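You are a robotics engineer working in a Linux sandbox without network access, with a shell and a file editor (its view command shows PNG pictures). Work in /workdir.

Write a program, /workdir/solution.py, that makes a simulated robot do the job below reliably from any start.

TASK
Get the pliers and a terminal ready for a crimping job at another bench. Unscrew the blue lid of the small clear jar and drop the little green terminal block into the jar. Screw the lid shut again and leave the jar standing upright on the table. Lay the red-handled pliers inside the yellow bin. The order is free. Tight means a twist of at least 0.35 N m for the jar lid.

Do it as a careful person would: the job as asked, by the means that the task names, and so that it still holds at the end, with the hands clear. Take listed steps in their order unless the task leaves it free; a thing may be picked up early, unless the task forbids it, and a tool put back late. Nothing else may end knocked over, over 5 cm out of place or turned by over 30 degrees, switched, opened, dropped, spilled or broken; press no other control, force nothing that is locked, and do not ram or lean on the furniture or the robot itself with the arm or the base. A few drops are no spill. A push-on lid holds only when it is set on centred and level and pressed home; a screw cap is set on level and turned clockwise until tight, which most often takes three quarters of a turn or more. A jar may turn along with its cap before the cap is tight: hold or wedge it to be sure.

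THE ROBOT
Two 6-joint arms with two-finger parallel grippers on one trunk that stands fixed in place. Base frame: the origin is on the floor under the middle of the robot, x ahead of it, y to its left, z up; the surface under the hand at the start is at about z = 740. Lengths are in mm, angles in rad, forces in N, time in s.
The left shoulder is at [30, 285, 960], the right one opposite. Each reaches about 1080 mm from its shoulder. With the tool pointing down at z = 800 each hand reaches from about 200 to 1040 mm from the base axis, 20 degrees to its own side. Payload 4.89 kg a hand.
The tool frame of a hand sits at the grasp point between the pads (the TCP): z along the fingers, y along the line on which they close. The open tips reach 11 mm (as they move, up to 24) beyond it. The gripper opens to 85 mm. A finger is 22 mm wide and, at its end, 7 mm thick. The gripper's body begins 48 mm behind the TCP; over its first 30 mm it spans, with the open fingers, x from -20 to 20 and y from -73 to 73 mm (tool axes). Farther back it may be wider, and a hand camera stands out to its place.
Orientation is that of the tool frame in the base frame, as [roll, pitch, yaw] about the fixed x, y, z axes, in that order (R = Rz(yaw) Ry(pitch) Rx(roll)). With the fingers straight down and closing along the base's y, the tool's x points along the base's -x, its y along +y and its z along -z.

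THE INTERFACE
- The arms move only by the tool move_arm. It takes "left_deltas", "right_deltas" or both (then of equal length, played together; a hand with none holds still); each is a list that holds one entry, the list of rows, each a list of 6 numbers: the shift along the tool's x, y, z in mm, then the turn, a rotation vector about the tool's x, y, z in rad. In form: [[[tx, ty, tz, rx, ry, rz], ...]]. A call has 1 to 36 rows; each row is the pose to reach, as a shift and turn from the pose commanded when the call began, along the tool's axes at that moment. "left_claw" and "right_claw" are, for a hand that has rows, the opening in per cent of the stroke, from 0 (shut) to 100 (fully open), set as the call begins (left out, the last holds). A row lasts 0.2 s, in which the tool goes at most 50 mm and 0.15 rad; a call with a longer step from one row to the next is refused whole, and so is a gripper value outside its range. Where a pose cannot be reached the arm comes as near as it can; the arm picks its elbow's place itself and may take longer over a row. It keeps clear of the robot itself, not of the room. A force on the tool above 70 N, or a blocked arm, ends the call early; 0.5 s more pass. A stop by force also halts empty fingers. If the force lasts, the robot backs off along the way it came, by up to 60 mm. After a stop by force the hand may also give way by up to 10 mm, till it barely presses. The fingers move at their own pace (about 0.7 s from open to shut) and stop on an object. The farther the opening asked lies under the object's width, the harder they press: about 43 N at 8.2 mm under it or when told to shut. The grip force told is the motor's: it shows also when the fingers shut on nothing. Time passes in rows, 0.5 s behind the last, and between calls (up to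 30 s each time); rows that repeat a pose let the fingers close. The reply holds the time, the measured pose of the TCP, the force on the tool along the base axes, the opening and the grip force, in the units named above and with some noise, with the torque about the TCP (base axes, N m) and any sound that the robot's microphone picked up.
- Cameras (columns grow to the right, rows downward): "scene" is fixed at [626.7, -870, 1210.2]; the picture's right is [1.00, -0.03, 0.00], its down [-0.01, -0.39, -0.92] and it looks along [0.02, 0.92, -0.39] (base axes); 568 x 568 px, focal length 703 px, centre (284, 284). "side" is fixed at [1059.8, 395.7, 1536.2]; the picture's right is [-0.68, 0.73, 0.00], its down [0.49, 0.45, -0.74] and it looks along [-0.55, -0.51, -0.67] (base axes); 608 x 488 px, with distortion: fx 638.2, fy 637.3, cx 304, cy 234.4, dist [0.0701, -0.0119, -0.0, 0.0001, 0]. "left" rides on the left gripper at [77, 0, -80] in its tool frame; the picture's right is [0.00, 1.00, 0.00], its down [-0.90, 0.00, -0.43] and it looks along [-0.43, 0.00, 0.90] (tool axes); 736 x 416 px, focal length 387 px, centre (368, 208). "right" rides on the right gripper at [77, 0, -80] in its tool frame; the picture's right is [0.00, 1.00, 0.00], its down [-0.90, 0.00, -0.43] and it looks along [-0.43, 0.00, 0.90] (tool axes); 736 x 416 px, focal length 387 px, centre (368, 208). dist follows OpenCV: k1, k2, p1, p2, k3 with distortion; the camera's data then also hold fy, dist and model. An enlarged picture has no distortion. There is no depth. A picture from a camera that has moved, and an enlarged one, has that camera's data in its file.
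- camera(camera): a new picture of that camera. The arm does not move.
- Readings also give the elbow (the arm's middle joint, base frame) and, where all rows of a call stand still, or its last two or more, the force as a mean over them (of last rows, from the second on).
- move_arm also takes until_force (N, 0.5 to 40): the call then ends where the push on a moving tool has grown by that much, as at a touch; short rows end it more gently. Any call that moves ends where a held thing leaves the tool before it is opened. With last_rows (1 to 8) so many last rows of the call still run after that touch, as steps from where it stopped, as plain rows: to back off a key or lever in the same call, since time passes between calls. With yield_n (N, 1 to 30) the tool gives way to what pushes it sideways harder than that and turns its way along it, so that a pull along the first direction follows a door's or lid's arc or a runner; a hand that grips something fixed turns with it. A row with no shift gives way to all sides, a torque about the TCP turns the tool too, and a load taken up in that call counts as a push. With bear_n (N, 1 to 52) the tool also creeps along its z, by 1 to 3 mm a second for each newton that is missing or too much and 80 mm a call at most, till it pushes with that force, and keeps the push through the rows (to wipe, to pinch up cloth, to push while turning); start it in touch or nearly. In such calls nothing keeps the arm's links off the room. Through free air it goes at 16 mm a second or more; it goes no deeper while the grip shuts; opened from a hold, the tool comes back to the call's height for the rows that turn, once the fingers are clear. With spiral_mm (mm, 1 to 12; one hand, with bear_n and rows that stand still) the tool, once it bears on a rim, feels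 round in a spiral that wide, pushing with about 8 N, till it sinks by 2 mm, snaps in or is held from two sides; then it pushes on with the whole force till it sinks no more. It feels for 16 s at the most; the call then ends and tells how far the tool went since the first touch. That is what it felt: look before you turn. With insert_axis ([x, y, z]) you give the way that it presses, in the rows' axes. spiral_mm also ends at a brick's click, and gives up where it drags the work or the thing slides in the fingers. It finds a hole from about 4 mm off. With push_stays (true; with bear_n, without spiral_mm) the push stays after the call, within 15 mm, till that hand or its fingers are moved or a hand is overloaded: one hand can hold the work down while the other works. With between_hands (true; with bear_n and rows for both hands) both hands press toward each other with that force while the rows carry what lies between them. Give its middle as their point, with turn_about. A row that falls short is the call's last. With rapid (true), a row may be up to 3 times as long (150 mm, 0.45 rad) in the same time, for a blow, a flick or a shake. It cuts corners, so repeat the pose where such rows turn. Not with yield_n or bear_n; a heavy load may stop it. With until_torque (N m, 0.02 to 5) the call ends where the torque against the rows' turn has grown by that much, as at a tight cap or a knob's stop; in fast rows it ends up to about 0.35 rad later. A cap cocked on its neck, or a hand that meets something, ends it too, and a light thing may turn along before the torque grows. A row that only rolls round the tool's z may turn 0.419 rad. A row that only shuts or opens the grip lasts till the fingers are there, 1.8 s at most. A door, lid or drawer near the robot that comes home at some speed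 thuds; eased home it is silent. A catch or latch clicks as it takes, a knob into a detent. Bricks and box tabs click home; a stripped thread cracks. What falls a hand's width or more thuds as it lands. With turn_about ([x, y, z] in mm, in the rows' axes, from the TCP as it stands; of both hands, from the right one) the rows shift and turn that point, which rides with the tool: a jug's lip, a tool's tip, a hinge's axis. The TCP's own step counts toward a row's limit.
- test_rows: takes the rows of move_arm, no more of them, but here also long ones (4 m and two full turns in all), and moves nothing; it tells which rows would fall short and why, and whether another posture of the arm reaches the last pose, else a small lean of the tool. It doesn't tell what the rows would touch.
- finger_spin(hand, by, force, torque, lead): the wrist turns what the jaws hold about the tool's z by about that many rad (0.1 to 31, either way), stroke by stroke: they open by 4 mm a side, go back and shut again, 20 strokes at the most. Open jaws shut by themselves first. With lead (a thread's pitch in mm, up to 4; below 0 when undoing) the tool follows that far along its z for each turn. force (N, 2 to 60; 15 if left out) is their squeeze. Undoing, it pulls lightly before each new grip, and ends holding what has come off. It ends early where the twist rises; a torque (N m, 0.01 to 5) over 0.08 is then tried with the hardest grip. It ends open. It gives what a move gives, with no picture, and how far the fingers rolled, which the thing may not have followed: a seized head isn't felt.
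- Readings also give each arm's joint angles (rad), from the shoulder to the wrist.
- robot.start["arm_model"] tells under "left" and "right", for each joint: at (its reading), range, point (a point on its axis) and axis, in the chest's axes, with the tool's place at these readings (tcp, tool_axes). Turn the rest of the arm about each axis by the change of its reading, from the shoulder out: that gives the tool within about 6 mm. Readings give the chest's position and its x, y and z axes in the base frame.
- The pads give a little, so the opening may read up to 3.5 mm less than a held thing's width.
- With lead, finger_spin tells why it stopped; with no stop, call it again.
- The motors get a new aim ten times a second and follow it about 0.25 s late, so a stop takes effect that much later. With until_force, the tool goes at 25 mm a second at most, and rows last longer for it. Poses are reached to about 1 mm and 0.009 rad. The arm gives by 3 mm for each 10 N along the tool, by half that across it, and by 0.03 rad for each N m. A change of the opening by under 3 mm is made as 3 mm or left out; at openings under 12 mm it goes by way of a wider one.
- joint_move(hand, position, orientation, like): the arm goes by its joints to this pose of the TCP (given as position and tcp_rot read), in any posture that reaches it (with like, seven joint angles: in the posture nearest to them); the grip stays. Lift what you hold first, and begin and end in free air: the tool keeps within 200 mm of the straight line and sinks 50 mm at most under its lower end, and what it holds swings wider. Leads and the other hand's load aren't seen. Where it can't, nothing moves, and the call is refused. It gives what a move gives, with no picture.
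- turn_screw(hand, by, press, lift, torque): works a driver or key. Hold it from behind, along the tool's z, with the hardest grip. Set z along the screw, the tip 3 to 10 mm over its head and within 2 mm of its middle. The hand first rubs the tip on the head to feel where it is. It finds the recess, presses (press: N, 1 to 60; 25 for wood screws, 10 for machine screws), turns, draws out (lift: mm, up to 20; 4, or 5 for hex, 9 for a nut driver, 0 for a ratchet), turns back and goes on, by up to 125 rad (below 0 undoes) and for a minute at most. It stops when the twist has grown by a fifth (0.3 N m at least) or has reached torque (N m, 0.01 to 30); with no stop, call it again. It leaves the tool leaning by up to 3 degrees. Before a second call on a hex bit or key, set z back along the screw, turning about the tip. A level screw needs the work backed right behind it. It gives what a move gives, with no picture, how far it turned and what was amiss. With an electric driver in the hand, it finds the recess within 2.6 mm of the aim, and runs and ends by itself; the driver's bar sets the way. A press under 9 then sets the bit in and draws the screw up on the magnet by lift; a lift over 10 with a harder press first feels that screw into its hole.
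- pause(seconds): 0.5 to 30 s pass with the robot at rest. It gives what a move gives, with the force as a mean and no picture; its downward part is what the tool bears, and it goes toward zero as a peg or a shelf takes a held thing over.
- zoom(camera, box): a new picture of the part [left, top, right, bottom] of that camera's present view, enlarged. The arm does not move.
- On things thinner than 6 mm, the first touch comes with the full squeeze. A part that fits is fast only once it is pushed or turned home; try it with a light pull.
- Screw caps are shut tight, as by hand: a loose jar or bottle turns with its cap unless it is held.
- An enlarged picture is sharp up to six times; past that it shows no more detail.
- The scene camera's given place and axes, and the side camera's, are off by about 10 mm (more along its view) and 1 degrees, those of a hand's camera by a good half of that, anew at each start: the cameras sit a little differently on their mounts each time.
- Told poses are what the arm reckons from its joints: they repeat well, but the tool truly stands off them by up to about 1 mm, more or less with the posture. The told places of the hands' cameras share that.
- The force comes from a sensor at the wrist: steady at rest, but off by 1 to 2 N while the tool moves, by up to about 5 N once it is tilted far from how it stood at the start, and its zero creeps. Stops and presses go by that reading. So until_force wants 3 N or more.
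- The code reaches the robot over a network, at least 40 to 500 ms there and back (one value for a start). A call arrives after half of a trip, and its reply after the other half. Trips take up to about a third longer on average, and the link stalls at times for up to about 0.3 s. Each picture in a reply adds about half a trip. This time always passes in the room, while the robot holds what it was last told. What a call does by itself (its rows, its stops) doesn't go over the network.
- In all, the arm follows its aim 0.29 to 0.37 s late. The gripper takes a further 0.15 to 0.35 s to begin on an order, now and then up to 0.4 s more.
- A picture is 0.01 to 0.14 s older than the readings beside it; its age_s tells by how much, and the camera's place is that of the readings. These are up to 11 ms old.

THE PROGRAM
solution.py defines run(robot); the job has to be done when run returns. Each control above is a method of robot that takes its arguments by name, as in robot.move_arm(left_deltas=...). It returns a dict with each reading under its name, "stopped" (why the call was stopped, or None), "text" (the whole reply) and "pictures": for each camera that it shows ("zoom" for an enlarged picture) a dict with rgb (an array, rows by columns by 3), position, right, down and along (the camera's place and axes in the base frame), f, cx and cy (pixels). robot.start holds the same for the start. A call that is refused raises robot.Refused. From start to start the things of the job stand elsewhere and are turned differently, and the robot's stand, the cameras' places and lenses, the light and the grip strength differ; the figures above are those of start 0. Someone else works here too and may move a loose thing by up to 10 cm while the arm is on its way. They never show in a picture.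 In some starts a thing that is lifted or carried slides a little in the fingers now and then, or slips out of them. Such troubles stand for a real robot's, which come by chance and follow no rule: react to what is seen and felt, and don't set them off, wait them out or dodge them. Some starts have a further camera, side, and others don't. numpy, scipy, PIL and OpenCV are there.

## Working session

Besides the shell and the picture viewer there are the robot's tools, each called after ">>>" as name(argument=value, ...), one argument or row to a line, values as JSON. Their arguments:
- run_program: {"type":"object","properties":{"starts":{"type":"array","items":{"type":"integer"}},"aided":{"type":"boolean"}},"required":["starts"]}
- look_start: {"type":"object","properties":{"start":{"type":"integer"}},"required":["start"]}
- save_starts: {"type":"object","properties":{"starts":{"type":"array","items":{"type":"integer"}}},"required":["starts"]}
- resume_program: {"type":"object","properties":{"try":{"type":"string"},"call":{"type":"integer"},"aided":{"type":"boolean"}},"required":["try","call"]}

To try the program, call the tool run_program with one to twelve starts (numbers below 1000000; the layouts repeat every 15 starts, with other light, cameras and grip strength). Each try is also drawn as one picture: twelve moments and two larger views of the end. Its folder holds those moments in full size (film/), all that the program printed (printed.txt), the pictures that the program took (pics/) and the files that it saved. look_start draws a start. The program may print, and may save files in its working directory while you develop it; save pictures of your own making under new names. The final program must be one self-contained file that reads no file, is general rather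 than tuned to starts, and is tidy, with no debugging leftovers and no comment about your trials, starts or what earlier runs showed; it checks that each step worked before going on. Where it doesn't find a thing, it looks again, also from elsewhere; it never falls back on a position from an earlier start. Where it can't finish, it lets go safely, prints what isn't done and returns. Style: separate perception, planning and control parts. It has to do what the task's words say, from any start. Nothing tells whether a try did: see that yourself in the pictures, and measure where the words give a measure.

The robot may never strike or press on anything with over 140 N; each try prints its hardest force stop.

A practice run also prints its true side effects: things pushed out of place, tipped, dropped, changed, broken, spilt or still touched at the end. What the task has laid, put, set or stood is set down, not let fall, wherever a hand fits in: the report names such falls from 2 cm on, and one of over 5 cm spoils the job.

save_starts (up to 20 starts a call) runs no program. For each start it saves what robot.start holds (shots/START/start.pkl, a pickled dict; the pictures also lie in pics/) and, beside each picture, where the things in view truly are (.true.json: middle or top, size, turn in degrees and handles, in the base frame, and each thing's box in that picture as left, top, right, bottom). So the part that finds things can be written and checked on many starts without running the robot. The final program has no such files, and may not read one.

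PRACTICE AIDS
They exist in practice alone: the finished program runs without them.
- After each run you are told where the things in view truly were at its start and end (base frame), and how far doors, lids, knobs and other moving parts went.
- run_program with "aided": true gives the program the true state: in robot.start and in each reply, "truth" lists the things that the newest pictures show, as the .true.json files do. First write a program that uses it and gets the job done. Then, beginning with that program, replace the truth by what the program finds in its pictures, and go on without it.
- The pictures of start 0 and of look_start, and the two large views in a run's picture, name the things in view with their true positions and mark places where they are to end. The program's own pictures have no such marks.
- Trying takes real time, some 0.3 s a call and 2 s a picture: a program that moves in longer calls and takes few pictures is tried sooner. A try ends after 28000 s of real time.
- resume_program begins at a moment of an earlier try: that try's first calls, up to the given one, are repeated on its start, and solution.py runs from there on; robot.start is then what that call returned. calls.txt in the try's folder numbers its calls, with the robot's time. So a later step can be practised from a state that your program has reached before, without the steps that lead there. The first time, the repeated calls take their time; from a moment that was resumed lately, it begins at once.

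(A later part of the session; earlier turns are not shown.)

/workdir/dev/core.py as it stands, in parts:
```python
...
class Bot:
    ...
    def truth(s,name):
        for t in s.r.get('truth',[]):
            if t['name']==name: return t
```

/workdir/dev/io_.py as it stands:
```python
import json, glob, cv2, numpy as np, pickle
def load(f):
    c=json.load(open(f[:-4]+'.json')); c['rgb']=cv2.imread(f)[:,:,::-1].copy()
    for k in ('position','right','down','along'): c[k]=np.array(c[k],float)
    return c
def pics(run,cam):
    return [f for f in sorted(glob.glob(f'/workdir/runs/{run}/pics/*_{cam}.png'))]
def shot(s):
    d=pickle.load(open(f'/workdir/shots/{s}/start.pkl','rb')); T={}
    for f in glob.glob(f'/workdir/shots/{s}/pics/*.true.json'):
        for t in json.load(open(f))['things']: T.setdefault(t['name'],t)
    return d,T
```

```bash
mkdir -p /workdir/dev/parts; cd /workdir/dev/parts; cat > 0_head.py <<'E'
"""Lay the pliers in the bin, drop the terminal block into the jar and screw the jar shut.

The right hand holds the jar from the side for as long as it is open, while the left hand
works the lid and fills it.  Whatever only the right hand can reach is passed to the left
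by way of a free patch of table.  Lengths are in mm, angles in rad, forces in N.
"""
from collections import namedtuple

import cv2
import numpy as np
from scipy.ndimage import map_coordinates
from scipy.optimize import least_squares, minimize
from scipy.spatial.transform import Rotation

rad = np.radians
UP = np.array([0.0, 0.0, 1.0])

# The things of the job.
NOMINAL_TABLE = 740.0
JAR_RADIUS, JAR_RIM, JAR_TOP = 30.5, 70.0, 73.0     # heights of the open and the shut jar
LID_RADIUS, LID_HEIGHT = 29.9, 12.0                 # the radius as the cameras see it
THREAD_PITCH = 4.0
TERMINAL_SIZE = np.array([15.0, 8.0, 10.0])
BIN_SIZE = np.array([234.0, 149.0, 125.0])
HANDLE_HEIGHT = 8.0                                 # of the handles' axes above the table
# Stations along the pliers (towards the head), and a handle's inner and outer edge there.
HANDLE_SHAPE = np.array([[-87.0, -80.0, -50.0, -20.0, 0.0, 8.0, 14.0],
                         [16.0, 14.5, 14.5, 12.5, 8.5, 6.5, 6.5],
                         [25.0, 26.5, 27.2, 25.8, 23.7, 23.5, 20.5]])

# The hands, in the tool frame.
STROKE = 85.0
CAMERA_PLACE = np.array([77.0, 0.0, -80.0])
CAMERA_AXES = np.array([[0.0, 1.0, 0.0], [-0.9021, 0.0, -0.4315], [-0.4315, 0.0, 0.9021]]).T
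CAMERA_TILT = rad(25.5)

Thing = namedtuple("Thing", "place yaw")


class Trouble(Exception):
    """A step did not work out."""


E
cat > 1_geometry.py <<'E'
# ------------------------------------------------------------------------------ geometry
# A pose is [x, y, z, heading, lean x, lean y]: the heading is the azimuth of the tool's
# camera side, the lean swings the fingers from straight down towards that level direction.

def flat(azimuth):
    return np.array([np.cos(azimuth), np.sin(azimuth), 0.0])


def azimuth_of(vector):
    return np.arctan2(vector[1], vector[0])


def wrap(angle, near=0.0, period=2 * np.pi):
    return near + (angle - near + period / 2) % period - period / 2


def distance(a, b):
    """Distance in the table's plane."""
    return np.hypot(a[0] - b[0], a[1] - b[1])


def at_height(point, z):
    """The same point or pose at another height."""
    return np.r_[point[:2], z, point[3:]]


def raised(point, by):
    return at_height(point, point[2] + by)


def make_pose(point, heading, lean=0.0, toward=None):
    return np.r_[point[:3], heading, lean * flat(heading if toward is None else toward)[:2]]


def axes_of(pose):
    lean = Rotation.from_rotvec([pose[5], -pose[4], 0.0])
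    return (lean * Rotation.from_euler("z", pose[3])).as_matrix() @ np.diag([1.0, -1.0, -1.0])


def pose_of(point, axes):
    pose = make_pose(point, 0.0, np.arccos(np.clip(-axes[2, 2], -1, 1)), azimuth_of(axes[:, 2]))
    pose[3] = -azimuth_of(axes_of(pose).T @ axes[:, 0])
    return pose


def box_corners(thing, size):
    """Corners of a box that stands on thing.place with its length along thing.yaw."""
    signs = np.array([[x, y, z] for x in (-0.5, 0.5) for y in (-0.5, 0.5) for z in (0.0, 1.0)])
    return thing.place + (signs * size) @ frame(thing.yaw)


def frame(yaw):
    """Rows: the directions along, across and up of a thing that is turned by yaw."""
    return np.array([flat(yaw), flat(yaw + np.pi / 2), UP])


E
cat > 2_perception.py <<'E'
# ---------------------------------------------------------------------------- perception

class View:
    """A hand camera's picture, balanced so that the table is white, and its geometry."""

    def __init__(self, picture, mount=np.zeros(6)):
        self.focal = picture["f"]
        self.centre = np.array([picture["cx"], picture["cy"]]) - 0.5
        self.told_origin = np.array(picture["position"], float)
        self.told_axes = np.c_[picture["right"], picture["down"], picture["along"]]
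        rgb = np.asarray(picture["rgb"], np.float32)
        pixels = rgb[::4, ::4].reshape(-1, 3)
        top = pixels.max(1)
        pale = (top - pixels.min(1) < 0.25 * top) & (top >= 70) & (top < 252)
        if pale.sum() > 200:
            pale &= top >= np.median(top[pale])
            rgb /= np.median(pixels[pale], 0)
        else:
            rgb /= 220.0
        self.rgb = cv2.GaussianBlur(rgb, (0, 0), 0.7)
        self.size = np.array(rgb.shape[1::-1])
        self.remount(mount)

    def remount(self, mount):
        """Correct the told place by a shift (mm) and a turn (mrad) in the camera's axes."""
        self.origin = self.told_origin + self.told_axes @ mount[:3]
        self.axes = self.told_axes @ Rotation.from_rotvec(mount[3:] / 1000).as_matrix()

    def project(self, points):
        local = (points - self.origin) @ self.axes
        return self.centre + self.focal * local[..., :2] / np.maximum(local[..., 2:], 1.0)

    def on_level(self, pixels, z):
        """Where the pixels' rays meet the level z."""
        local = (pixels - self.centre) / self.focal
        rays = np.concatenate([local, np.ones_like(local[..., :1])], -1) @ self.axes.T
        return self.origin + rays * ((z - self.origin[2]) / np.minimum(rays[..., 2], -1e-3))[..., None]

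    def shows(self, pixels, margin=4):
        return ((pixels > margin) & (pixels < self.size - 1 - margin)).all(-1)

    def pixel_size(self, point):
        return (point - self.origin) @ self.axes[:, 2] / self.focal

    def colour(self, name):
        """The pixels of that colour, and an image whose edges outline them."""
        r, g, b = np.moveaxis(self.rgb, 2, 0)
        if name == "blue":
            return (b - r > 0.22 * b + 0.05) & (b > 1.08 * g) & (g > 1.05 * r) & (b > 0.2), b - r
        if name == "green":
            lead = g - np.maximum(r, 0.92 * b)
            return (lead > 0.10 * g + 0.025) & (g > 1.04 * b), g - r
        if name == "red":
            return (r - g > 0.3 * r + 0.03) & (g - b < 0.3 * (r - b)) & (b < 0.8 * r), r - g
        return (g - b > 0.33 * g + 0.02) & (r > 0.92 * g) & (g > 0.62 * r), g - b

    def plan_view(self, image, centre, half, step):
        """The image as seen from above on the centre's level, and the cells' places."""
        ticks = np.arange(-half, half + step / 2, step)
        cells = centre + np.stack([*np.meshgrid(ticks, ticks), np.zeros((len(ticks),) * 2)], -1)
        pixels = self.project(cells).astype(np.float32)
        return cv2.remap(np.float32(image), pixels, None, cv2.INTER_LINEAR), cells


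def sample(image, pixels):
    return map_coordinates(image, [pixels[..., 1], pixels[..., 0]], order=1, mode="nearest")


def blobs(mask, least, join=3):
    """The mask's connected parts of at least that many pixels, the largest first."""
    mask = cv2.morphologyEx(np.uint8(mask), cv2.MORPH_CLOSE, np.ones((join, join), np.uint8))
    _, labels, stats, _ = cv2.connectedComponentsWithStats(mask)
    areas = stats[:, cv2.CC_STAT_AREA]
    return [labels == i for i in np.argsort(-areas) if i and areas[i] >= least][:8]


def contour(mask):
    found = cv2.findContours(np.uint8(mask), cv2.RETR_EXTERNAL, cv2.CHAIN_APPROX_NONE)[0]
    return max(found, key=len)[:, 0].astype(float)


def sharpen(points, signal, reach=4.0):
    """Move the points of a closed outline across it onto the signal's steepest fall."""
    tangent = np.roll(points, -2, 0) - np.roll(points, 2, 0)
    normal = tangent[:, ::-1] * [-1, 1] / (np.linalg.norm(tangent, axis=1)[:, None] + 1e-9)
    normal *= np.sign(((points - points.mean(0)) * normal).sum())
    offsets = np.linspace(-reach, reach, 17)
    profile = sample(signal, points[:, None] + offsets[:, None] * normal[:, None])
    fall = np.maximum(-np.diff(profile), 0) ** 2
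    return points + normal * (fall @ (offsets[1:] + offsets[:-1]) / 2 / (fall.sum(1) + 1e-4))[:, None]


def hull_points(mask, count):
    """Points evenly spaced round the mask's convex hull."""
    hull = cv2.convexHull(cv2.findNonZero(np.uint8(mask)))[:, 0].astype(float)
    hull = np.r_[hull, hull[:1]]
    run = np.r_[0, np.cumsum(np.linalg.norm(np.diff(hull, axis=0), axis=1))]
    stops = np.linspace(0, run[-1], count, endpoint=False)
    return np.c_[np.interp(stops, run, hull[:, 0]), np.interp(stops, run, hull[:, 1])]


def lid_misses(view, edge, top):
    """By how much the edge's rays pass outside a level lid whose top's middle is given."""
    depths = np.array([0.0, 0.5, 1.5, 4.0, 7.0, 10.0, LID_HEIGHT])
    radii = LID_RADIUS - np.array([1.0, 0.4, 0, 0, 0, 0, 0])
    points = view.on_level(edge[:, None], top[2] - depths)
    return (np.linalg.norm(points[..., :2] - top[:2], axis=-1) - radii).min(1)


def lid_outline(view, height, slack, least_fit=0.7):
    """The middle of the lid's top, about at that height, and its outline in the picture."""
    mask, signal = view.colour("blue")
    best, best_fit = None, least_fit
    for blob in blobs(mask, 300):
        if blob.sum() < 0.6 * cv2.contourArea(np.float32(hull_points(blob, 40))):
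            continue
        edge = contour(blob)
        edge = sharpen(edge[::max(2, len(edge) // 120)], signal)
        edge = edge[view.shows(edge, 5)]
        if len(edge) < 25:
            continue
        guess = at_height(view.on_level(edge, height - 3).mean(0), height)
        fit = least_squares(lambda top: lid_misses(view, edge, top), guess, loss="cauchy", f_scale=0.6)
        good = abs(fit.fun) < max(0.8, 1.5 * view.pixel_size(fit.x))
        bearings = azimuth_of((view.on_level(edge[good], fit.x[2] - 3) - fit.x).T)
        share = min(good.mean(), len(set(np.floor(bearings / rad(30)))) / 9)
        if share > best_fit and abs(fit.x[2] - height) < slack:
            best, best_fit = (fit.x, edge), share
    return best


def find_lid(view, height, slack=25.0):
    found = lid_outline(view, height, slack)
    return found and Thing(found[0], 0.0)


def calibrate(sightings):
    """A camera's mount and the lid's top from (view, top, edge) sightings of a lid at rest.

    Also returns the worst view's typical miss, which tells whether they all agree.
    """
    def misses(x):
        for view, _, _ in sightings:
            view.remount(x[:6])
        return [lid_misses(view, edge, x[6:]) for view, _, edge in sightings]

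    def residuals(x):
        prior = x[:6] / [12, 12, 12, 20, 20, 20]
        return np.concatenate([m * np.sqrt(30 / len(m)) for m in misses(x)] + [prior])

    guess = np.r_[np.zeros(6), np.median([top for _, top, _ in sightings], 0)]
    x = least_squares(residuals, guess, loss="soft_l1", f_scale=0.3).x
    return x[:6], x[6:], max(np.median(abs(m)) for m in misses(x))


def box_misses(view, edge, thing, size):
    """By how much (mm) the edge's points lie outside the box's silhouette."""
    corners = view.project(box_corners(thing, size))
    polygon = corners[cv2.convexHull(np.float32(corners), returnPoints=False)[:, 0]]
    sides = np.roll(polygon, -1, 0) - polygon
    normals = sides[:, ::-1] * [1, -1] / (np.linalg.norm(sides, axis=1)[:, None] + 1e-9)
    outside = (edge @ normals.T - (polygon * normals).sum(1)).max(1)
    return outside * view.pixel_size(raised(thing.place, size[2]))


def fit_box(view, edge, size, guesses):
    """The box whose silhouette fits the edge best; parts of it may be hidden."""
    level = guesses[0].place[2]

    def thing_at(x):
        return Thing(np.r_[x[:2], level], x[2] / 100)

    def residuals(x):
        miss = box_misses(view, edge, thing_at(x), size)
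        return np.where(miss > 0, miss, -np.sqrt(np.log1p(miss ** 2)))

    fits = [least_squares(residuals, np.r_[g.place[:2], 100 * g.yaw], loss="soft_l1", max_nfev=60)
            for g in guesses]
    thing = thing_at(min(fits, key=lambda fit: fit.cost).x)
    return thing, box_misses(view, edge, thing, size)


def box_guesses(view, edge, level, size):
    middle = at_height(view.on_level(edge, level + 0.7 * size[2]).mean(0), level)
    return [Thing(middle, yaw) for yaw in rad([0, 30, 60, 90, 120, 150])]


def find_bin(view, table):
    """The bin, and the share of the yellow outline that agrees with it."""
    mask, signal = view.colour("yellow")
    parts = blobs(cv2.morphologyEx(np.uint8(mask), cv2.MORPH_OPEN, np.ones((3, 3), np.uint8)), 1500)
    if not parts or parts[0].sum() < 3000:
        return None, 0.0
    edge = sharpen(hull_points(np.any(parts, 0), 160), signal, 3.0)
    seen = view.shows(edge, 5)
    if seen.sum() < 30:
        return None, 0.0
    thing, miss = fit_box(view, edge[seen], BIN_SIZE, box_guesses(view, edge, table, BIN_SIZE))
    return thing, (abs(miss) < 2.5).sum() / len(edge)


def find_terminal(view, level):
    """The small green block that stands on that level."""
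    mask, signal = view.colour("green")
    best, best_miss = None, 1.0
    for blob in blobs(mask, 20, join=7):
        edge = hull_points(blob, 32)
        spread = view.on_level(edge, level + 5)
        span = 2 * np.linalg.norm(spread - spread.mean(0), axis=1).max()
        if not (11 < span < 32 and view.shows(edge).all()):
            continue
        edge = sharpen(edge, signal, 2.5)
        thing, miss = fit_box(view, edge, TERMINAL_SIZE, box_guesses(view, edge, level, TERMINAL_SIZE)[::2])
        around = view.plan_view(mask, raised(thing.place, 5), 40, 1.0)[0]
        stray = around.sum() - around[22:-22, 22:-22].sum()
        miss = abs(miss).mean() / (0.7 + view.pixel_size(thing.place)) + stray / 100
        if miss < best_miss:
            best, best_miss = thing, miss
    return best


def handle_weights(along, across):
    """1 on the pliers' handles, negative round them, 0 farther off (in the pliers' axes)."""
    stations, inner, outer = HANDLE_SHAPE
    across = abs(across)
    depth = np.min([across - np.interp(along, stations, inner), np.interp(along, stations, outer) - across,
                    along - stations[0], stations[-1] - along], axis=0)
    near = (across < 40) & (along > -100) & (along < 40)
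    return np.clip(depth / 1.5, -1, 1) * near


def find_pliers(view, level):
    """The pliers by their two red handles; the yaw points towards the head."""
    red = np.float32(view.colour("red")[0])
    middle = view.on_level(view.centre, level + HANDLE_HEIGHT)
    plan, cells = view.plan_view(red, middle, 460, 2.5)
    x, y = np.meshgrid(*[np.arange(-110, 111, 2.5)] * 2)
    matches = []
    for yaw in np.arange(0, 2 * np.pi, rad(7.5)):
        weights = handle_weights(x * np.cos(yaw) + y * np.sin(yaw), y * np.cos(yaw) - x * np.sin(yaw))
        _, score, _, (col, row) = cv2.minMaxLoc(cv2.filter2D(plan, -1, np.float32(weights)))
        matches.append((score, cells[row, col], yaw))
    score, place, yaw = max(matches, key=lambda match: match[0])
    if score <= 0:
        return None

    along, across = [grid.ravel() for grid in np.meshgrid(np.arange(-99, 40, 1.5), np.arange(-39, 40, 1.0))]
    weights = handle_weights(along, across)
    local = np.c_[along, across, np.zeros_like(along)]

    def mismatch(p):
        pixels = view.project(at_height(p[:2], place[2]) + local @ frame(p[2] / 50))
        return -weights @ (sample(red, pixels) * view.shows(pixels, 0)) / weights[weights > 0].sum()

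    starts = [np.r_[place[:2], 50 * yaw], np.r_[(place - 73 * flat(yaw))[:2], 50 * (yaw + np.pi)]]
    fits = [minimize(mismatch, p, method="Nelder-Mead",
                     options=dict(initial_simplex=p + np.r_[np.zeros((1, 3)), 3 * np.eye(3)], xatol=0.1))
            for p in starts]
    fit = min(fits, key=lambda f: f.fun)
    return Thing(at_height(fit.x[:2], level), wrap(fit.x[2] / 50)) if fit.fun < -0.55 else None


E
cd /workdir/dev; cat > build.sh <<'E'
#!/bin/sh
cat /workdir/dev/parts/[0-9]_*.py > /workdir/dev/sol.py
E
chmod +x build.sh; ./build.sh; cat > t_find.py <<'E'
from io_ import *; from sol import *
import time
np.set_printoptions(precision=1,suppress=True,linewidth=200)
def err(f,t,period,off=0):
    if f is None: return '      -       '
    d=f.place[:2]-np.array(t['centre'][:2])
    return '%5.1f %5.1f %4.0f'%(*d,np.degrees(wrap(f.yaw-rad(t['yaw']+off),0,period)))
def perr(f,t):
    if f is None: return '      -       '
    d=frame(f.yaw)[:2,:2]@(f.place[:2]-np.array(t['centre'][:2]))
    return '%5.1f %5.1f %4.0f'%(*d,np.degrees(wrap(f.yaw-rad(t['yaw']))))
if __name__=='__main__':
  for s in (0,1,2,5):
    run=f'007_start{s}'; T=json.load(open(f'../runs/{run}/truth.json')); lid=np.r_[T['parts jar']['centre'][:2],813]
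    for h in ('right','left'):
        F=pics(run,h); vs=[View(load(f)) for f in F]
        S=[(v,*o) for v in vs[:8] if (o:=lid_outline(v,813,50))]
        m,top,w=calibrate(S); print(s,h,len(S),m,top-lid,round(w,2))
        for f in F:
            v=View(load(f),m); t0=time.time(); B,q=find_bin(v,740); t1=time.time(); te=find_terminal(v,740); t2=time.time(); P=find_pliers(v,740); t3=time.time()
            print('   ',f[-14:],'bin',err(B,T['parts bin'],np.pi,90),'%.2f'%q,'| term',err(te,T['terminal block'],np.pi),'| pl',perr(P,T['pliers']),'| %.2f %.2f %.2f'%(t1-t0,t2-t1,t3-t2))
E
python3 t_find.py
```

```text
0 right 8 [-3.2 -1.4  2.6 15.7 -6.6  0.1] [0.2 1.2 1.2] 0.32
    /000_right.png bin  -0.2   6.4   -0 0.50 | term   0.8   1.8    4 | pl  -0.0   7.6    1 | 0.22 0.10 1.63
    /004_right.png bin  -0.2   5.5   -1 0.39 | term   0.7   0.4   -3 | pl  -0.2   8.1    1 | 0.16 0.10 1.93
    /007_right.png bin       -        0.00 | term  -0.0  -0.1  -14 | pl       -        | 0.01 0.07 1.63
    /009_right.png bin       -        0.00 | term   0.5   0.2  -10 | pl       -        | 0.01 0.13 1.63
    /012_right.png bin   0.1   5.0   -0 0.31 | term   1.6   0.5    1 | pl       -        | 0.18 0.10 1.63
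    /014_right.png bin  -5.5 -504.4  -52 0.78 | term       -        | pl       -        | 0.14 0.01 1.62
    /017_right.png bin  -0.9   4.4   -0 0.47 | term       -        | pl       -        | 0.21 0.00 1.66
    /020_right.png bin 104.0 -197.6  -49 0.01 | term   1.0   0.8    0 | pl       -        | 0.49 0.12 1.62
    /022_right.png bin       -        0.00 | term   0.2   1.5   -2 | pl   0.0   8.4    0 | 0.01 0.08 1.66
    /025_right.png bin       -        0.00 | term   0.9   1.6    2 | pl       -        | 0.01 0.08 1.64
0 left 7 [ 1.4 -0.6 12.5 -3.7  7.5  7.1] [ 0.8 -0.3  0.2] 0.44
    s/000_left.png bin  -1.3  -0.3   -0 0.77 | term   0.5  -1.0  -10 | pl  -0.2   7.5    2 | 0.27 0.21 1.57
    s/029_left.png bin  -0.1   3.2   -1 0.42 | term   0.5  -0.4   -4 | pl   0.5   7.6    1 | 0.19 0.11 1.54
    s/031_left.png bin       -        0.00 | term   0.8  -1.3  -13 | pl       -        | 0.01 0.10 1.91
    s/034_left.png bin       -        0.00 | term   0.8  -0.5   -6 | pl       -        | 0.01 0.08 1.52
    s/037_left.png bin -57.9  -1.4   -1 0.35 | term       -        | pl   5.3   9.0    4 | 0.22 0.01 1.61
    s/039_left.png bin   4.3   4.3   -0 0.46 | term       -        | pl       -        | 0.19 0.00 1.40
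    s/042_left.png bin  -0.5   2.7    0 0.32 | term       -        | pl       -        | 0.34 0.00 1.44
    s/045_left.png bin -391.4 343.1  -25 0.56 | term   0.4  -0.2   -1 | pl       -        | 0.12 0.05 1.11
    s/048_left.png bin   2.3   0.2   -0 0.72 | term   1.9  -0.9  -10 | pl       -        | 0.13 0.09 1.12
    s/050_left.png bin 303.1 274.7   40 0.70 | term       -        | pl       -        | 0.14 0.00 1.01
    s/053_left.png bin   0.8  -0.1   -0 0.78 | term   0.1  -0.6  -13 | pl       -        | 0.11 0.07 1.10
    s/055_left.png bin   5.1  -0.1   -1 0.79 | term  -0.4   0.1   -6 | pl       -        | 0.18 0.16 1.52
1 right 8 [-1.9  1.2  6.6 25.2 -2.6  8.2] [-0.3 -1.5  0.8] 0.32
    /000_right.png bin  -0.5   5.0   -2 0.53 | term   0.0  -1.0    6 | pl   3.3   6.7    1 | 0.17 0.15 1.37
    /004_right.png bin  -0.2   3.7   -2 0.50 | term   0.1  -1.5   -2 | pl   3.5   7.0    1 | 0.16 0.16 1.79
    /006_right.png bin       -        0.00 | term  -0.7  -0.8    2 | pl   3.1   7.7   -0 | 0.01 0.07 1.71
    /009_right.png bin       -        0.00 | term       -        | pl       -        | 0.00 0.00 1.37
    /012_right.png bin  41.9  -5.6  -84 0.36 | term   0.2  -1.7    3 | pl       -        | 0.30 0.11 1.40
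    /014_right.png bin  16.3 -539.0   22 0.77 | term   0.2  -1.1    2 | pl       -        | 0.18 0.05 1.96
    /017_right.png bin  -0.7   3.0   -1 0.49 | term  -0.3  -1.9   -2 | pl       -        | 0.25 0.06 1.78
    /020_right.png bin -333.8 -520.4  -46 0.79 | term  -2.8  -5.1   72 | pl   4.0   7.9    2 | 0.36 0.09 1.71
    /022_right.png bin       -        0.00 | term   0.0  -0.9    0 | pl   3.1   8.1    0 | 0.00 0.07 1.63
    /025_right.png bin   0.1   3.7   -0 0.52 | term   0.5  -1.3   -2 | pl       -        | 0.27 0.07 1.77
1 left 8 [-3.   2.2  4.7  1.9 -0.4  3.3] [-0.8 -0.4 -0.3] 0.84
    s/000_left.png bin  -2.2  -0.5   -0 0.64 | term  -2.4   3.3   30 | pl   1.1   5.5    1 | 0.18 0.09 1.54
    s/029_left.png bin  -0.9   4.8   -2 0.50 | term  -0.6  -0.7   -5 | pl   1.9   6.0    1 | 0.21 0.14 1.33
    s/031_left.png bin       -        0.00 | term  -0.8   0.1   -1 | pl   1.5   6.8    0 | 0.00 0.03 1.40
    s/034_left.png bin       -        0.00 | term       -        | pl       -        | 0.00 0.01 1.49
    s/036_left.png bin -52.7   0.3   34 0.38 | term  -0.7  -0.3    0 | pl       -        | 0.21 0.08 1.58
    s/039_left.png bin   1.5   4.5   -0 0.46 | term  -1.1  -0.4    6 | pl       -        | 0.21 0.06 1.19
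    s/042_left.png bin   3.8  13.8   -1 0.40 | term  -0.4  -1.0   -1 | pl       -        | 0.26 0.07 1.51
    s/045_left.png bin   1.6   4.4   -1 0.40 | term  -4.8  -3.9   75 | pl   2.1   6.7    2 | 0.19 0.15 1.28
    s/048_left.png bin  -1.4  -1.1   -0 0.47 | term       -        | pl       -        | 0.16 0.00 1.25
    s/050_left.png bin  -0.4  -2.3   -0 0.72 | term       -        | pl       -        | 0.14 0.00 1.07
    s/053_left.png bin  -1.6  -0.6   -1 0.63 | term       -        | pl       -        | 0.17 0.00 1.19
    s/055_left.png bin -644.6   1.5  -89 1.00 | term  -4.0   4.0    7 | pl  -2.7   5.5    2 | 0.13 0.07 1.11
2 right 8 [ 0.2  1.4 -3.6  0.8 -2.9  2.6] [-0.1 -0.5  1.4] 0.37
    /000_right.png bin  -0.1   5.3    0 0.54 | term   1.4   0.4    4 | pl   0.6   8.3    0 | 0.15 0.06 1.17
    /004_right.png bin -583.9 -28.4  -50 0.51 | term   0.2  -0.9   -4 | pl   0.9   7.6    0 | 0.16 0.09 1.21
    /006_right.png bin -34.6 -28.0   84 0.48 | term   0.2  -0.8   -7 | pl       -        | 0.21 0.06 1.15
    /009_right.png bin  -0.2  -1.0    0 0.52 | term   0.9  -0.7   -8 | pl       -        | 0.13 0.07 1.18
    /012_right.png bin -35.4 -19.5  -90 0.33 | term       -        | pl       -        | 0.20 0.00 1.12
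    /014_right.png bin  -0.4   4.7    0 0.76 | term       -        | pl       -        | 0.12 0.00 1.31
    /017_right.png bin -37.1 -20.4   84 0.42 | term       -        | pl       -        | 0.27 0.00 1.26
    /020_right.png bin -306.3 -178.1  -62 0.76 | term   0.7  -0.7   -1 | pl  -0.2   7.8    0 | 0.22 0.06 1.11
    /022_right.png bin       -        0.00 | term   0.5  -0.1    0 | pl   0.9   8.4   -0 | 0.00 0.04 1.20
    /025_right.png bin       -        0.00 | term   0.5  -0.2    1 | pl       -        | 0.00 0.04 1.12
2 left 8 [  2.2  -2.6 -18.5   4.2  -0.9  -2.2] [-0.1  0.1  0.5] 1.03
    s/000_left.png bin  -0.7   0.1    0 0.65 | term 202.6 -58.2  -39 | pl       -        | 0.11 0.11 1.17
    s/029_left.png bin  -0.7   3.9    0 0.34 | term  -2.2   0.4   -0 | pl   1.0   7.6    0 | 0.12 0.07 1.10
    s/031_left.png bin       -        0.00 | term   0.4  -0.4   -4 | pl       -        | 0.00 0.07 1.49
    s/034_left.png bin -51.8  -5.7    0 0.45 | term  -2.6   1.7  -13 | pl       -        | 0.22 0.10 1.15
    s/036_left.png bin -32.1 -15.6   85 0.39 | term       -        | pl       -        | 0.15 0.00 1.16
    s/039_left.png bin  12.3 -121.2   -1 0.56 | term       -        | pl       -        | 0.19 0.00 0.99
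    s/042_left.png bin -40.8 -31.2   90 0.48 | term       -        | pl       -        | 0.15 0.00 1.15
    s/045_left.png bin -280.5 -365.2   77 0.51 | term  -1.0   0.2    1 | pl  -0.4   8.1    0 | 0.13 0.05 1.18
    s/047_left.png bin  -0.4   0.1    0 0.69 | term       -        | pl       -        | 0.19 0.00 1.17
    s/050_left.png bin -494.5 213.6   56 0.96 | term  -4.0   5.8  -25 | pl       -        | 0.23 0.12 1.22
    s/053_left.png bin  -0.1  -0.4    0 0.70 | term       -        | pl       -        | 0.12 0.00 1.05
    s/055_left.png bin  -0.7   2.2    0 0.59 | term       -        | pl       -        | 0.13 0.00 1.03
5 right 8 [-2.   1.7 -1.7  3.5 10.5  7.2] [ 0.5 -0.6  0.6] 0.68
    /000_right.png bin   0.3   5.1   -0 0.56 | term  -1.3  -0.6   -4 | pl   3.1   7.9    1 | 0.18 0.05 1.14
    /004_right.png bin -532.9 105.9   -1 0.47 | term   1.6  -1.5  -10 | pl   4.3   8.8    1 | 0.14 0.06 1.11
    /006_right.png bin       -        0.00 | term   0.2  -1.3    7 | pl       -        | 0.00 0.07 1.20
    /009_right.png bin       -        0.00 | term   0.9  -0.6   28 | pl       -        | 0.00 0.06 1.14
    /011_right.png bin  -1.3   5.0   -0 0.49 | term   0.5  -1.7   19 | pl       -        | 0.13 0.06 1.20
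    /014_right.png bin  -2.1   6.1   -0 0.39 | term       -        | pl       -        | 0.16 0.00 1.16
    /016_right.png bin       -        0.00 | term       -        | pl       -        | 0.00 0.00 1.20
    /019_right.png bin   2.7   5.3   -1 0.44 | term   2.4  -1.5   -9 | pl   2.9   9.5    3 | 0.13 0.17 1.21
    /021_right.png bin       -        0.00 | term   0.6  -0.3    4 | pl   3.0   8.7    0 | 0.01 0.08 1.18
    /024_right.png bin       -        0.00 | term   1.2  -0.3    1 | pl       -        | 0.00 0.04 1.11
5 left 8 [  2.6   4.9 -13.7   3.7  -3.3  -9.3] [-0.4 -0.6  0.9] 0.25
    s/000_left.png bin 114.9 131.8  -66 0.03 | term   1.1  -3.4   22 | pl   2.7   7.9    1 | 0.14 0.07 1.23
    s/028_left.png bin -545.4 132.6   25 0.47 | term   0.4  -1.9  -11 | pl   5.3   7.9    2 | 0.13 0.06 1.12
    s/030_left.png bin       -        0.00 | term  -0.5  -1.4    5 | pl       -        | 0.00 0.05 1.30
    s/033_left.png bin       -        0.00 | term  -0.1  -1.0   16 | pl       -        | 0.00 0.06 1.11
    s/035_left.png bin  -2.6   4.6   -0 0.49 | term  -5.6   2.0  -78 | pl       -        | 0.12 0.07 1.10
    s/038_left.png bin  -2.3   5.0   -0 0.49 | term       -        | pl       -        | 0.19 0.00 1.13
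    s/040_left.png bin       -        0.00 | term       -        | pl       -        | 0.00 0.00 1.27
    s/043_left.png bin -237.6 -340.9   84 0.86 | term   0.7  -1.6   -9 | pl   3.0   8.3    2 | 0.25 0.14 1.28
    s/045_left.png bin  -0.3  -0.3   -0 0.90 | term       -        | pl       -        | 0.14 0.00 1.22
    s/048_left.png bin   2.5  -1.1   -0 0.96 | term  -8.7   6.3  -61 | pl       -        | 0.17 0.07 1.68
    s/051_left.png bin  -0.3   0.1   -0 0.88 | term   2.4  -2.9  -37 | pl       -        | 0.18 0.09 1.36
    s/053_left.png bin  -0.3   0.3   -0 0.87 | term   1.3  -0.3  -44 | pl       -        | 0.20 0.10 1.36
```

```bash
cd /workdir/dev; cat > t_v1.py <<'E'
from io_ import *; from sol import *
import sys
M=pickle.load(open('mounts.pkl','rb'))
ims=[]
for s,n in ((0,'050_left'),(0,'055_left'),(0,'004_right'),(1,'055_left'),(1,'048_left'),(2,'050_left'),(2,'014_right'),(5,'048_left'),(2,'020_right')):
    f=f'../runs/007_start{s}/pics/{n}.png'; T=json.load(open(f'../runs/007_start{s}/truth.json'))['parts bin']
    p=load(f); v=View(p,M[s,n[4:]]*[1,1,1,1000,1000,1000]); im=p['rgb'][:,:,::-1].copy()
    m=v.colour('yellow')[0]; c=cv2.findContours(np.uint8(m),cv2.RETR_LIST,cv2.CHAIN_APPROX_NONE)[0]; cv2.drawContours(im,c,-1,(255,0,0),1)
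    for q in v.project(box_corners(Thing(np.r_[T['centre'][:2],740],rad(T['yaw']-90)),BIN_SIZE)): cv2.circle(im,tuple(int(round(a)) for a in q),2,(0,0,255),-1)
    ims.append(im)
cv2.imwrite('a.png',np.vstack([np.hstack(ims[i:i+3]) for i in (0,3,6)]))
E
python3 t_v1.py
```

```text
(no output)
```

View /workdir/dev/a.png

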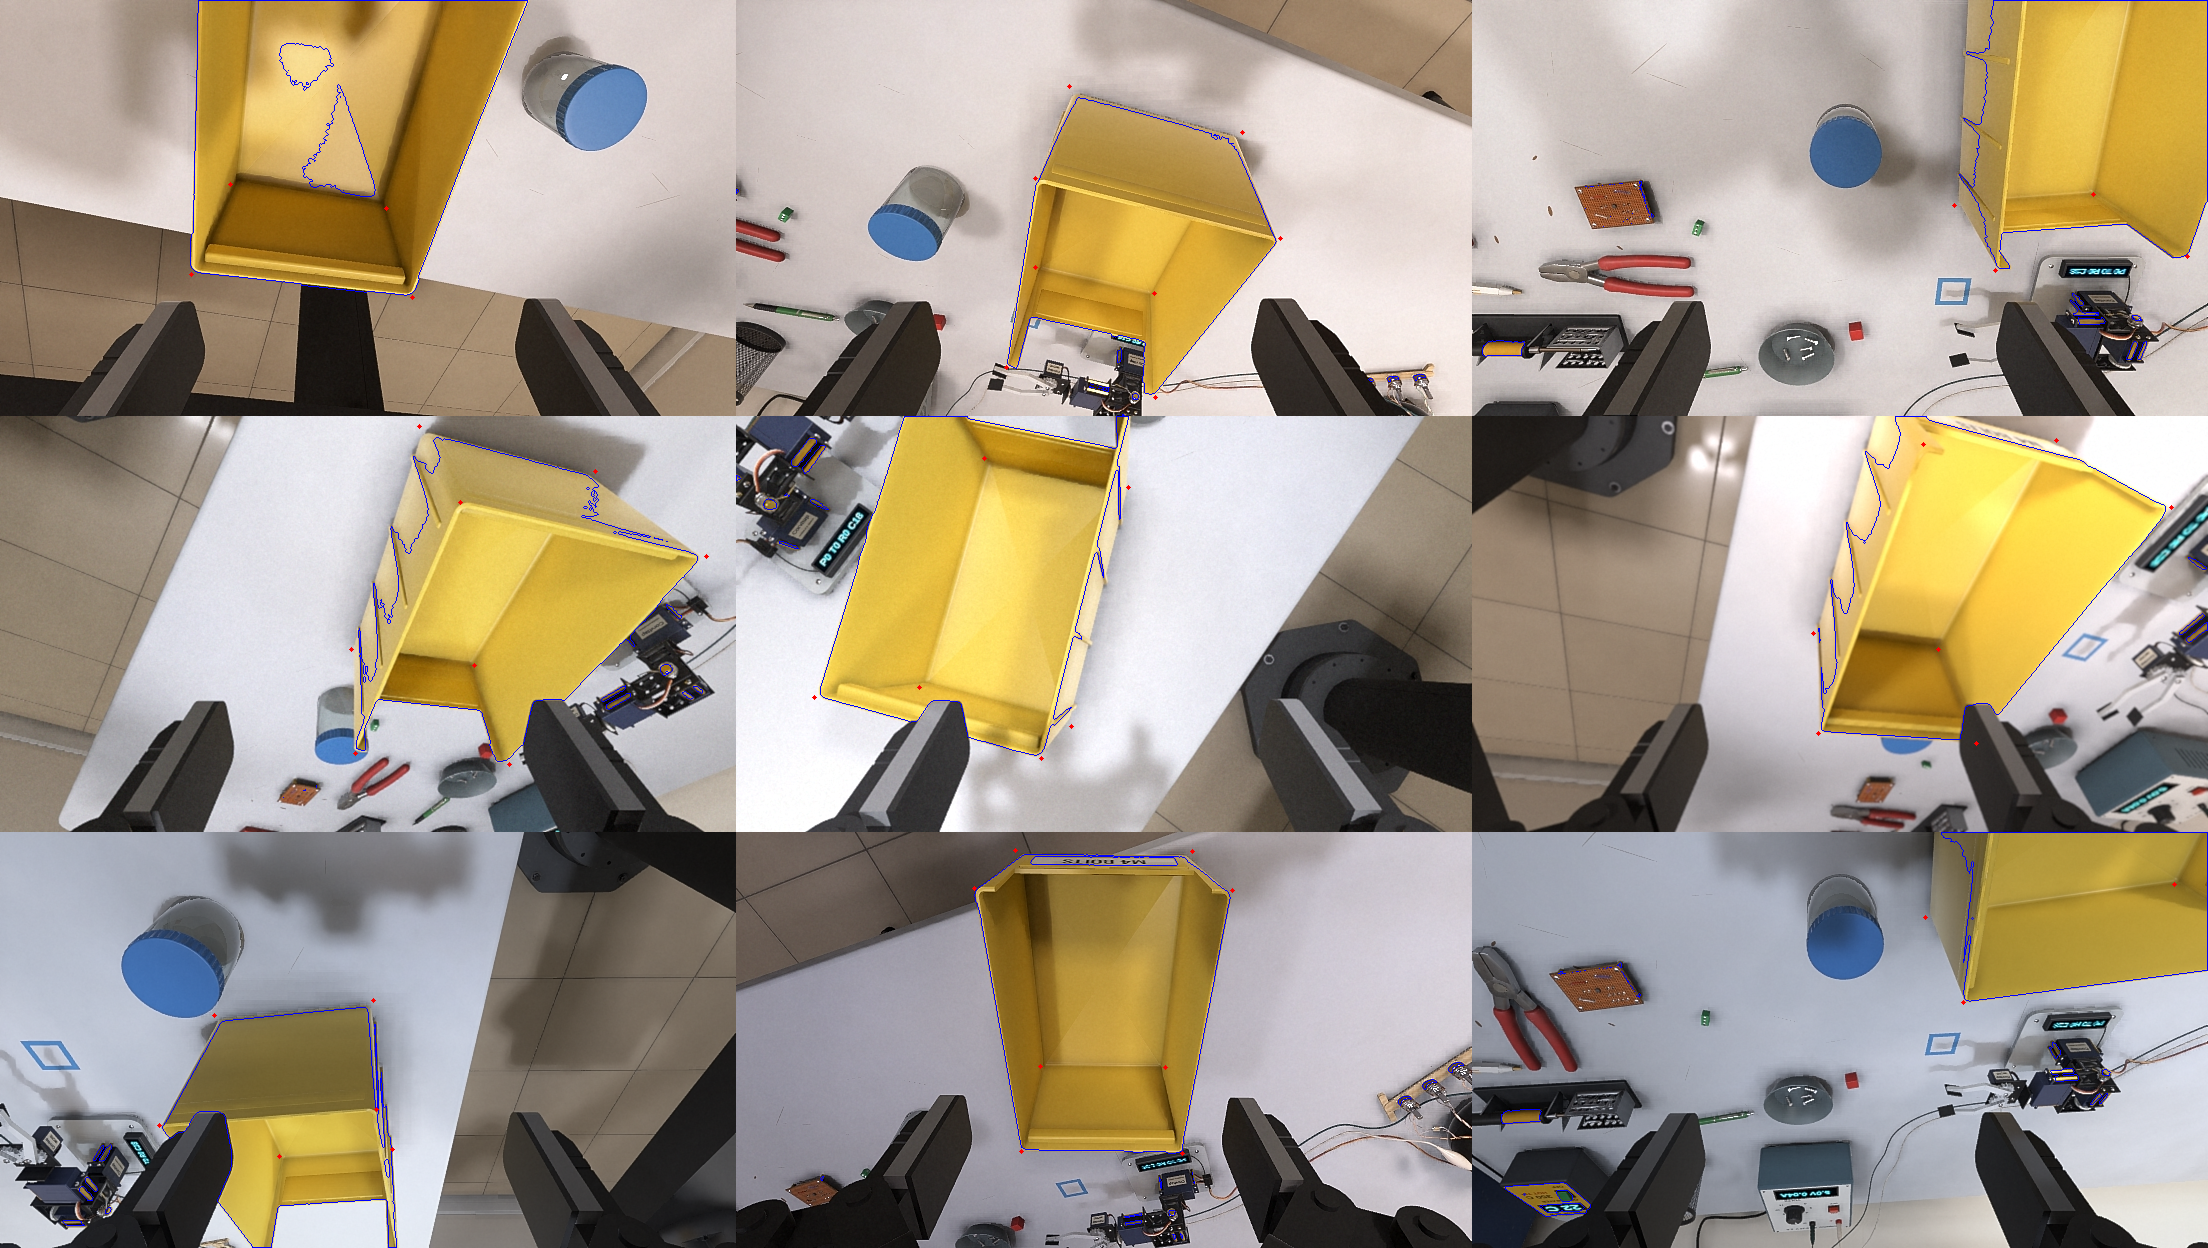

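```bash
cd /workdir/dev; python3 - <<'E'
import re
p='parts/1_geometry.py'; s=open(p).read()
s=s.replace('''def box_corners(thing, size):
    """Corners of a box that stands on thing.place with its length along thing.yaw."""
    signs = np.array([[x, y, z] for x in (-0.5, 0.5) for y in (-0.5, 0.5) for z in (0.0, 1.0)])
    return thing.place + (signs * size) @ frame(thing.yaw)
''','''def box_corners(thing, box):
    """Corners of a box that stands on thing.place with its length along thing.yaw."""
    corners = [[x * (box.length / 2 - inset), y * (box.width / 2 - inset), z]
               for x in (-1, 1) for y in (-1, 1) for z, inset in ((0.0, box.taper), (box.height, 0.0))]
    return thing.place + np.array(corners) @ frame(thing.yaw)
''')
open(p,'w').write(s)
p='parts/0_head.py'; s=open(p).read()
s=s.replace('''TERMINAL_SIZE = np.array([15.0, 8.0, 10.0])
BIN_SIZE = np.array([234.0, 149.0, 125.0])
''','''TERMINAL = Box(15.0, 8.0, 10.0, 0.0)
BIN = Box(232.0, 149.0, 125.0, 4.0)
''').replace('''Thing = namedtuple("Thing", "place yaw")


class''','''
class''').replace('''# The things of the job.''','''Thing = namedtuple("Thing", "place yaw")
Box = namedtuple("Box", "length width height taper")

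# The things of the job.''')
open(p,'w').write(s)
p='parts/2_perception.py'; s=open(p).read()
a=s.index('def box_misses'); b=s.index('def handle_weights')
s=s[:a]+'''def box_misses(view, edge, thing, box):
    """By how many pixels the edge's points lie outside the box's silhouette."""
    corners = view.project(box_corners(thing, box))
    polygon = corners[cv2.convexHull(np.float32(corners), returnPoints=False)[:, 0]]
    sides = np.roll(polygon, -1, 0) - polygon
    normals = sides[:, ::-1] * [1, -1] / (np.linalg.norm(sides, axis=1)[:, None] + 1e-9)
    return (edge @ normals.T - (polygon * normals).sum(1)).max(1)


def fit_box(view, edge, box, level):
    """The box on that level whose silhouette fits the edge best; parts of it may be hidden."""
    seen = edge[view.shows(edge, 5)]

    def thing_at(x):
        return Thing(at_height(x[:2], level), x[2] / 100)

    def residuals(x):
        miss = box_misses(view, seen, thing_at(x), box)
        return np.where(miss > 0, miss, -np.sqrt(np.log1p(miss ** 2)))

    middle = view.on_level(edge, level + 0.7 * box.height).mean(0)
    fits = [least_squares(residuals, np.r_[middle[:2], 100 * yaw], loss="soft_l1", max_nfev=60)
            for yaw in rad([0, 30, 60, 90, 120, 150])]
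    thing = thing_at(min(fits, key=lambda fit: fit.cost).x)
    return thing, box_misses(view, seen, thing, box)


def find_bin(view, table):
    """The bin, and the share of the yellow outline that agrees with it."""
    mask, signal = view.colour("yellow")
    parts = blobs(cv2.morphologyEx(np.uint8(mask), cv2.MORPH_OPEN, np.ones((3, 3), np.uint8)), 1000)
    if not parts or parts[0].sum() < 5000:
        return None, 0.0
    parts = [part for part in parts if part.sum() > 0.1 * parts[0].sum()]
    edge = sharpen(hull_points(np.any(parts, 0), 160), signal, 3.0)
    if view.shows(edge, 5).sum() < 30:
        return None, 0.0
    thing, miss = fit_box(view, edge, BIN, table)
    return thing, (abs(miss) < 4).sum() / len(edge)


def find_terminal(view, level):
    """The small green block that stands on that level."""
    mask, signal = view.colour("green")
    best, best_doubt = None, 1.0
    for blob in blobs(mask, 20, join=7):
        edge = hull_points(blob, 32)
        spread = view.on_level(edge, level + TERMINAL.height / 2)
        span = 2 * np.linalg.norm(spread - spread.mean(0), axis=1).max()
        if not (11 < span < 32 and view.shows(edge, 9).all()):
            continue
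        thing, miss = fit_box(view, sharpen(edge, signal, 2.5), TERMINAL, level)
        around = view.plan_view(mask, raised(thing.place, TERMINAL.height / 2), 40, 1.0)[0]
        stray = around.sum() - around[22:-22, 22:-22].sum()
        doubt = abs(miss).mean() / (1 + 0.7 / view.pixel_size(thing.place)) + stray / 100
        if doubt < best_doubt:
            best, best_doubt = thing, doubt
    return best


'''+s[b:]
open(p,'w').write(s)
E
./build.sh; cat > t_dim.py <<'E'
from io_ import *; from sol import *
import sol
np.set_printoptions(precision=1,suppress=True,linewidth=200)
M=pickle.load(open('mounts.pkl','rb'))
D=[]
for s in (0,1,2,5):
    run=f'007_start{s}'; T=json.load(open(f'../runs/{run}/truth.json'))['parts bin']; th=Thing(np.r_[T['centre'][:2],740],rad(T['yaw']-90))
    for h in ('right','left'):
        for f in pics(run,h):
            v=View(load(f),M[s,h]*[1,1,1,1000,1000,1000]); mask,sig=v.colour('yellow'); parts=blobs(cv2.morphologyEx(np.uint8(mask), cv2.MORPH_OPEN, np.ones((3, 3), np.uint8)),5000)
            if not parts: continue
            e=sharpen(hull_points(parts[0],160),sig,3); e=e[v.shows(e,5)]
            if len(e)>30: D.append((v,e,th))
            B,q=find_bin(v,740)
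            if B: print(s,f[-13:],B.place[:2]-th.place[:2],round(np.degrees(wrap(B.yaw-th.yaw,0,np.pi)),1),round(q,2))
f=least_squares(lambda x:np.concatenate([box_misses(v,e,th,Box(x[0],x[1],x[2],x[3])) for v,e,th in D]),[232,149,125,4],loss='cauchy'); print(f.x)
E
python3 t_dim.py | awk '{printf "%s%s", $0, (NR%2?"   |   ":"\n")}'
```

```text
0 000_right.png [-0.4  2.2] -0.6 0.56   |   0 004_right.png [1.  1.7] -0.4 0.43
0 012_right.png [1.3 1.1] -0.3 0.29   |   0 014_right.png [-0.5  1.5] -0.6 0.66
0 017_right.png [4.4 0.7] -0.1 0.48   |   0 020_right.png [1.2 1.8] -0.1 0.44
0 /000_left.png [ 0.2 -0.2] -0.3 0.82   |   0 /029_left.png [ 1.2 -0.6] -0.5 0.48
0 /037_left.png [-58.   -5.5] -0.4 0.36   |   0 /039_left.png [ 0.5 -0.5] -0.6 0.55
0 /042_left.png [101.1  30.5] 27.5 0.26   |   0 /045_left.png [-0.2 -0.2] -0.3 0.52
0 /048_left.png [-1.2 -0.2] -0.3 0.72   |   0 /050_left.png [ 0.6 -0. ] -0.3 0.7
0 /053_left.png [-0.3 -0.2] -0.3 0.78   |   0 /055_left.png [ 0.2 -0.6] -0.5 0.99
1 000_right.png [-1.2  0.1] -0.5 0.6   |   1 004_right.png [-1.1 -1.8] -0.2 0.51
1 012_right.png [-1.8  3.6] -0.7 0.29   |   1 014_right.png [ 0.2 -1.5] -0.1 0.65
1 017_right.png [ 2.8 -0.2] -2.2 0.51   |   1 020_right.png [-0.2 -2.2] -0.2 0.41
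1 025_right.png [-24.  -55.9] 89.4 0.39   |   1 /000_left.png [-2.3  0. ] -0.4 0.68
1 /029_left.png [-2.  -0.8] -0.3 0.55   |   1 /036_left.png [-50.6  -6.5] 34.5 0.34
1 /039_left.png [-0.6 -1.5] -0.5 0.69   |   1 /042_left.png [-19.4 -45.1] 89.2 0.37
1 /045_left.png [-0.8 -0.4] -0.6 0.63   |   1 /048_left.png [-1.7 -0.2] -0.3 0.66
1 /050_left.png [-0.7 -1.5] -0.3 0.8   |   1 /053_left.png [-1.6 -0.4] -0.4 0.77
1 /055_left.png [-1.   1.6] -0.2 0.83   |   2 000_right.png [-1.2 -0. ] 0.5 0.61
2 004_right.png [-0.2  1.3] 0.3 0.32   |   2 006_right.png [-29.  -32.3] 83.0 0.48
2 009_right.png [-0.2 -2.1] 0.2 0.52   |   2 012_right.png [-31.8 -23.7] -89.1 0.28
2 014_right.png [-1.3 -0.3] 0.8 0.81   |   2 017_right.png [-30.6 -24.5] 83.8 0.39
2 020_right.png [0.2 2.5] 0.2 0.33   |   2 /000_left.png [-0.9  0.2] 0.3 0.7
2 /029_left.png [-0.5  1.1] 0.3 0.34   |   2 /036_left.png [-0.6  2.7] 0.5 0.32
2 /039_left.png [-1.2  0.5] 0.4 0.65   |   2 /042_left.png [-35.4 -34.8] 89.8 0.48
2 /045_left.png [-0.7  1.9] 0.5 0.31   |   2 /047_left.png [-0.8 -0.8] 0.3 0.76
2 /050_left.png [-0.7  0.7] 0.1 0.72   |   2 /053_left.png [-0.2 -0.3] 0.3 0.81
2 /055_left.png [-0.1 -3.5] 0.3 0.73   |   5 004_right.png [1.1 0.4] -0.6 0.47
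5 011_right.png [ 2.2 -0.4] -0.3 0.49   |   5 014_right.png [0.5 1. ] 0.2 0.64
5 019_right.png [2.1 0.7] -0.4 0.44   |   5 /000_left.png [ 0.3 -0.9] -0.3 0.73
5 /028_left.png [ 0.7 -1.3] 0.0 0.48   |   5 /035_left.png [53.3 25.6] 89.7 0.49
5 /038_left.png [ 0.1 -0.2] 0.5 0.65   |   5 /043_left.png [ 183.4 -278.8] -15.2 0.03
5 /045_left.png [ 0.3 -0.5] -0.1 0.9   |   5 /048_left.png [-1.8  0.3] -0.2 0.98
5 /051_left.png [-0.9  0.3] -0.1 0.88   |   5 /053_left.png [-0.9  0.5] -0.1 0.87
[233.7 149.5 123.9   4.4]   |   
```

```bash
cd /workdir/dev; sed -i 's/^BIN = Box.*/BIN = Box(233.5, 149.5, 124.0, 4.4)/' parts/0_head.py; python3 - <<'E'
from io_ import *
d,T=shot(0)
print(d.keys()); print(d['arm_model']['left'].keys() if isinstance(d['arm_model']['left'],dict) else type(d['arm_model']['left'])); print(str(d['arm_model'])[:900])
E
cat >> parts/2_perception.py <<'E'
class FreeTable:
    """How much bare table a picture shows round any point."""

    STEP, HALF = 2.0, 400.0

    def __init__(self, view, centre):
        plan, cells = view.plan_view(cv2.medianBlur(view.rgb, 5), centre, self.HALF, self.STEP)
        top = plan.max(-1) + 1e-3
        shade = cv2.GaussianBlur(np.log(top + 0.2), (0, 0), 1.0)
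        smooth = np.hypot(*np.gradient(shade)) < 0.035
        bare = smooth & (top > 0.3) & (top - plan.min(-1) < 0.21 * top)
        bare[[0, -1]] = bare[:, [0, -1]] = False
        largest = blobs(bare, 1, join=1)
        self.room_map = self.STEP * cv2.distanceTransform(np.uint8(largest[0] if largest else bare), cv2.DIST_L2, 5)
        self.corner = cells[0, 0]

    def room(self, points):
        return sample(self.room_map, (points - self.corner) / self.STEP)


E
./build.sh; cat > t_free.py <<'E'
from io_ import *; from sol import *
ims=[]
for s in range(20):
    d,T=shot(s); p=d['pictures']['right']; v=View(p); c=np.array([600,-150,740.])
    F=FreeTable(v,c); plan=v.plan_view(p['rgb'],c,400,2.)[0].astype(np.uint8)[:,:,::-1].copy()
    for t,col in ((1,(0,0,255)),(45,(0,160,0))):
        cv2.drawContours(plan,cv2.findContours(np.uint8(F.room_map>t),cv2.RETR_LIST,cv2.CHAIN_APPROX_NONE)[0],-1,col,1)
    ims.append(plan)
cv2.imwrite('a.png',np.vstack([np.hstack(ims[i:i+5]) for i in range(0,20,5)]))
E
python3 t_free.py
```

```text
dict_keys(['stopped', 'text', 'time_s', 'left_position', 'left_tcp_rot', 'left_contact_force', 'left_wrist_torque', 'left_finger_gap', 'left_gripper_force', 'left_joint angles', 'left_elbow', 'right_position', 'right_tcp_rot', 'right_contact_force', 'right_wrist_torque', 'right_finger_gap', 'right_gripper_force', 'right_joint angles', 'right_elbow', 'chest position', 'chest axes', 'pictures', 'arm_model'])
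dict_keys(['at', 'range', 'point', 'axis', 'slides', 'tcp', 'tool_axes'])
{'left': {'at': [0.21921, 0.05149, 0.0, 1.5886, 1.64026, 1.57132, 0.21834], 'range': [[-2.96706, 2.96706], [-1.65806, 1.95477], [0.0, 0.0], [0.03491, 2.86234], [-1.15192, 4.76475], [-2.96706, 2.96706], [-3.05433, 3.05433]], 'point': [[60.0, 420.0, 0.0], [30.0, 285.3, 0.0], [30.0, 285.3, 0.0], [79.9, 408.4, 424.4], [461.6, 323.4, 397.3], [433.9, 199.4, 397.3], [531.6, 177.7, 297.3]], 'axis': [[0.0, 0.0, -1.0], [0.2175, 0.9761, 0.0], [0.0, 0.0, 0.0], [0.2175, 0.9761, 0.0], [-0.2175, -0.9761, 0.0], [0.9761, -0.2175, 0.0002], [-0.0002, -0.0004, 1.0]], 'slides': [False, False, False, False, False, False, False], 'tcp': [531.6, 177.7, 155.2], 'tool_axes': [[-1.0, 0.0009, -0.0002], [0.0009, 1.0, 0.0004], [0.0002, 0.0004, -1.0]]}, 'right': {'at': [0.07662, 0.13544, 0.0, 1.41756, 1.55334, 1.5708, 0.07697], 'range': [[-2.96706, 2.96706], [-1.65806, 1.95477], [0.0, 0.0], [0.03491, 2.86234], [-1.151
```

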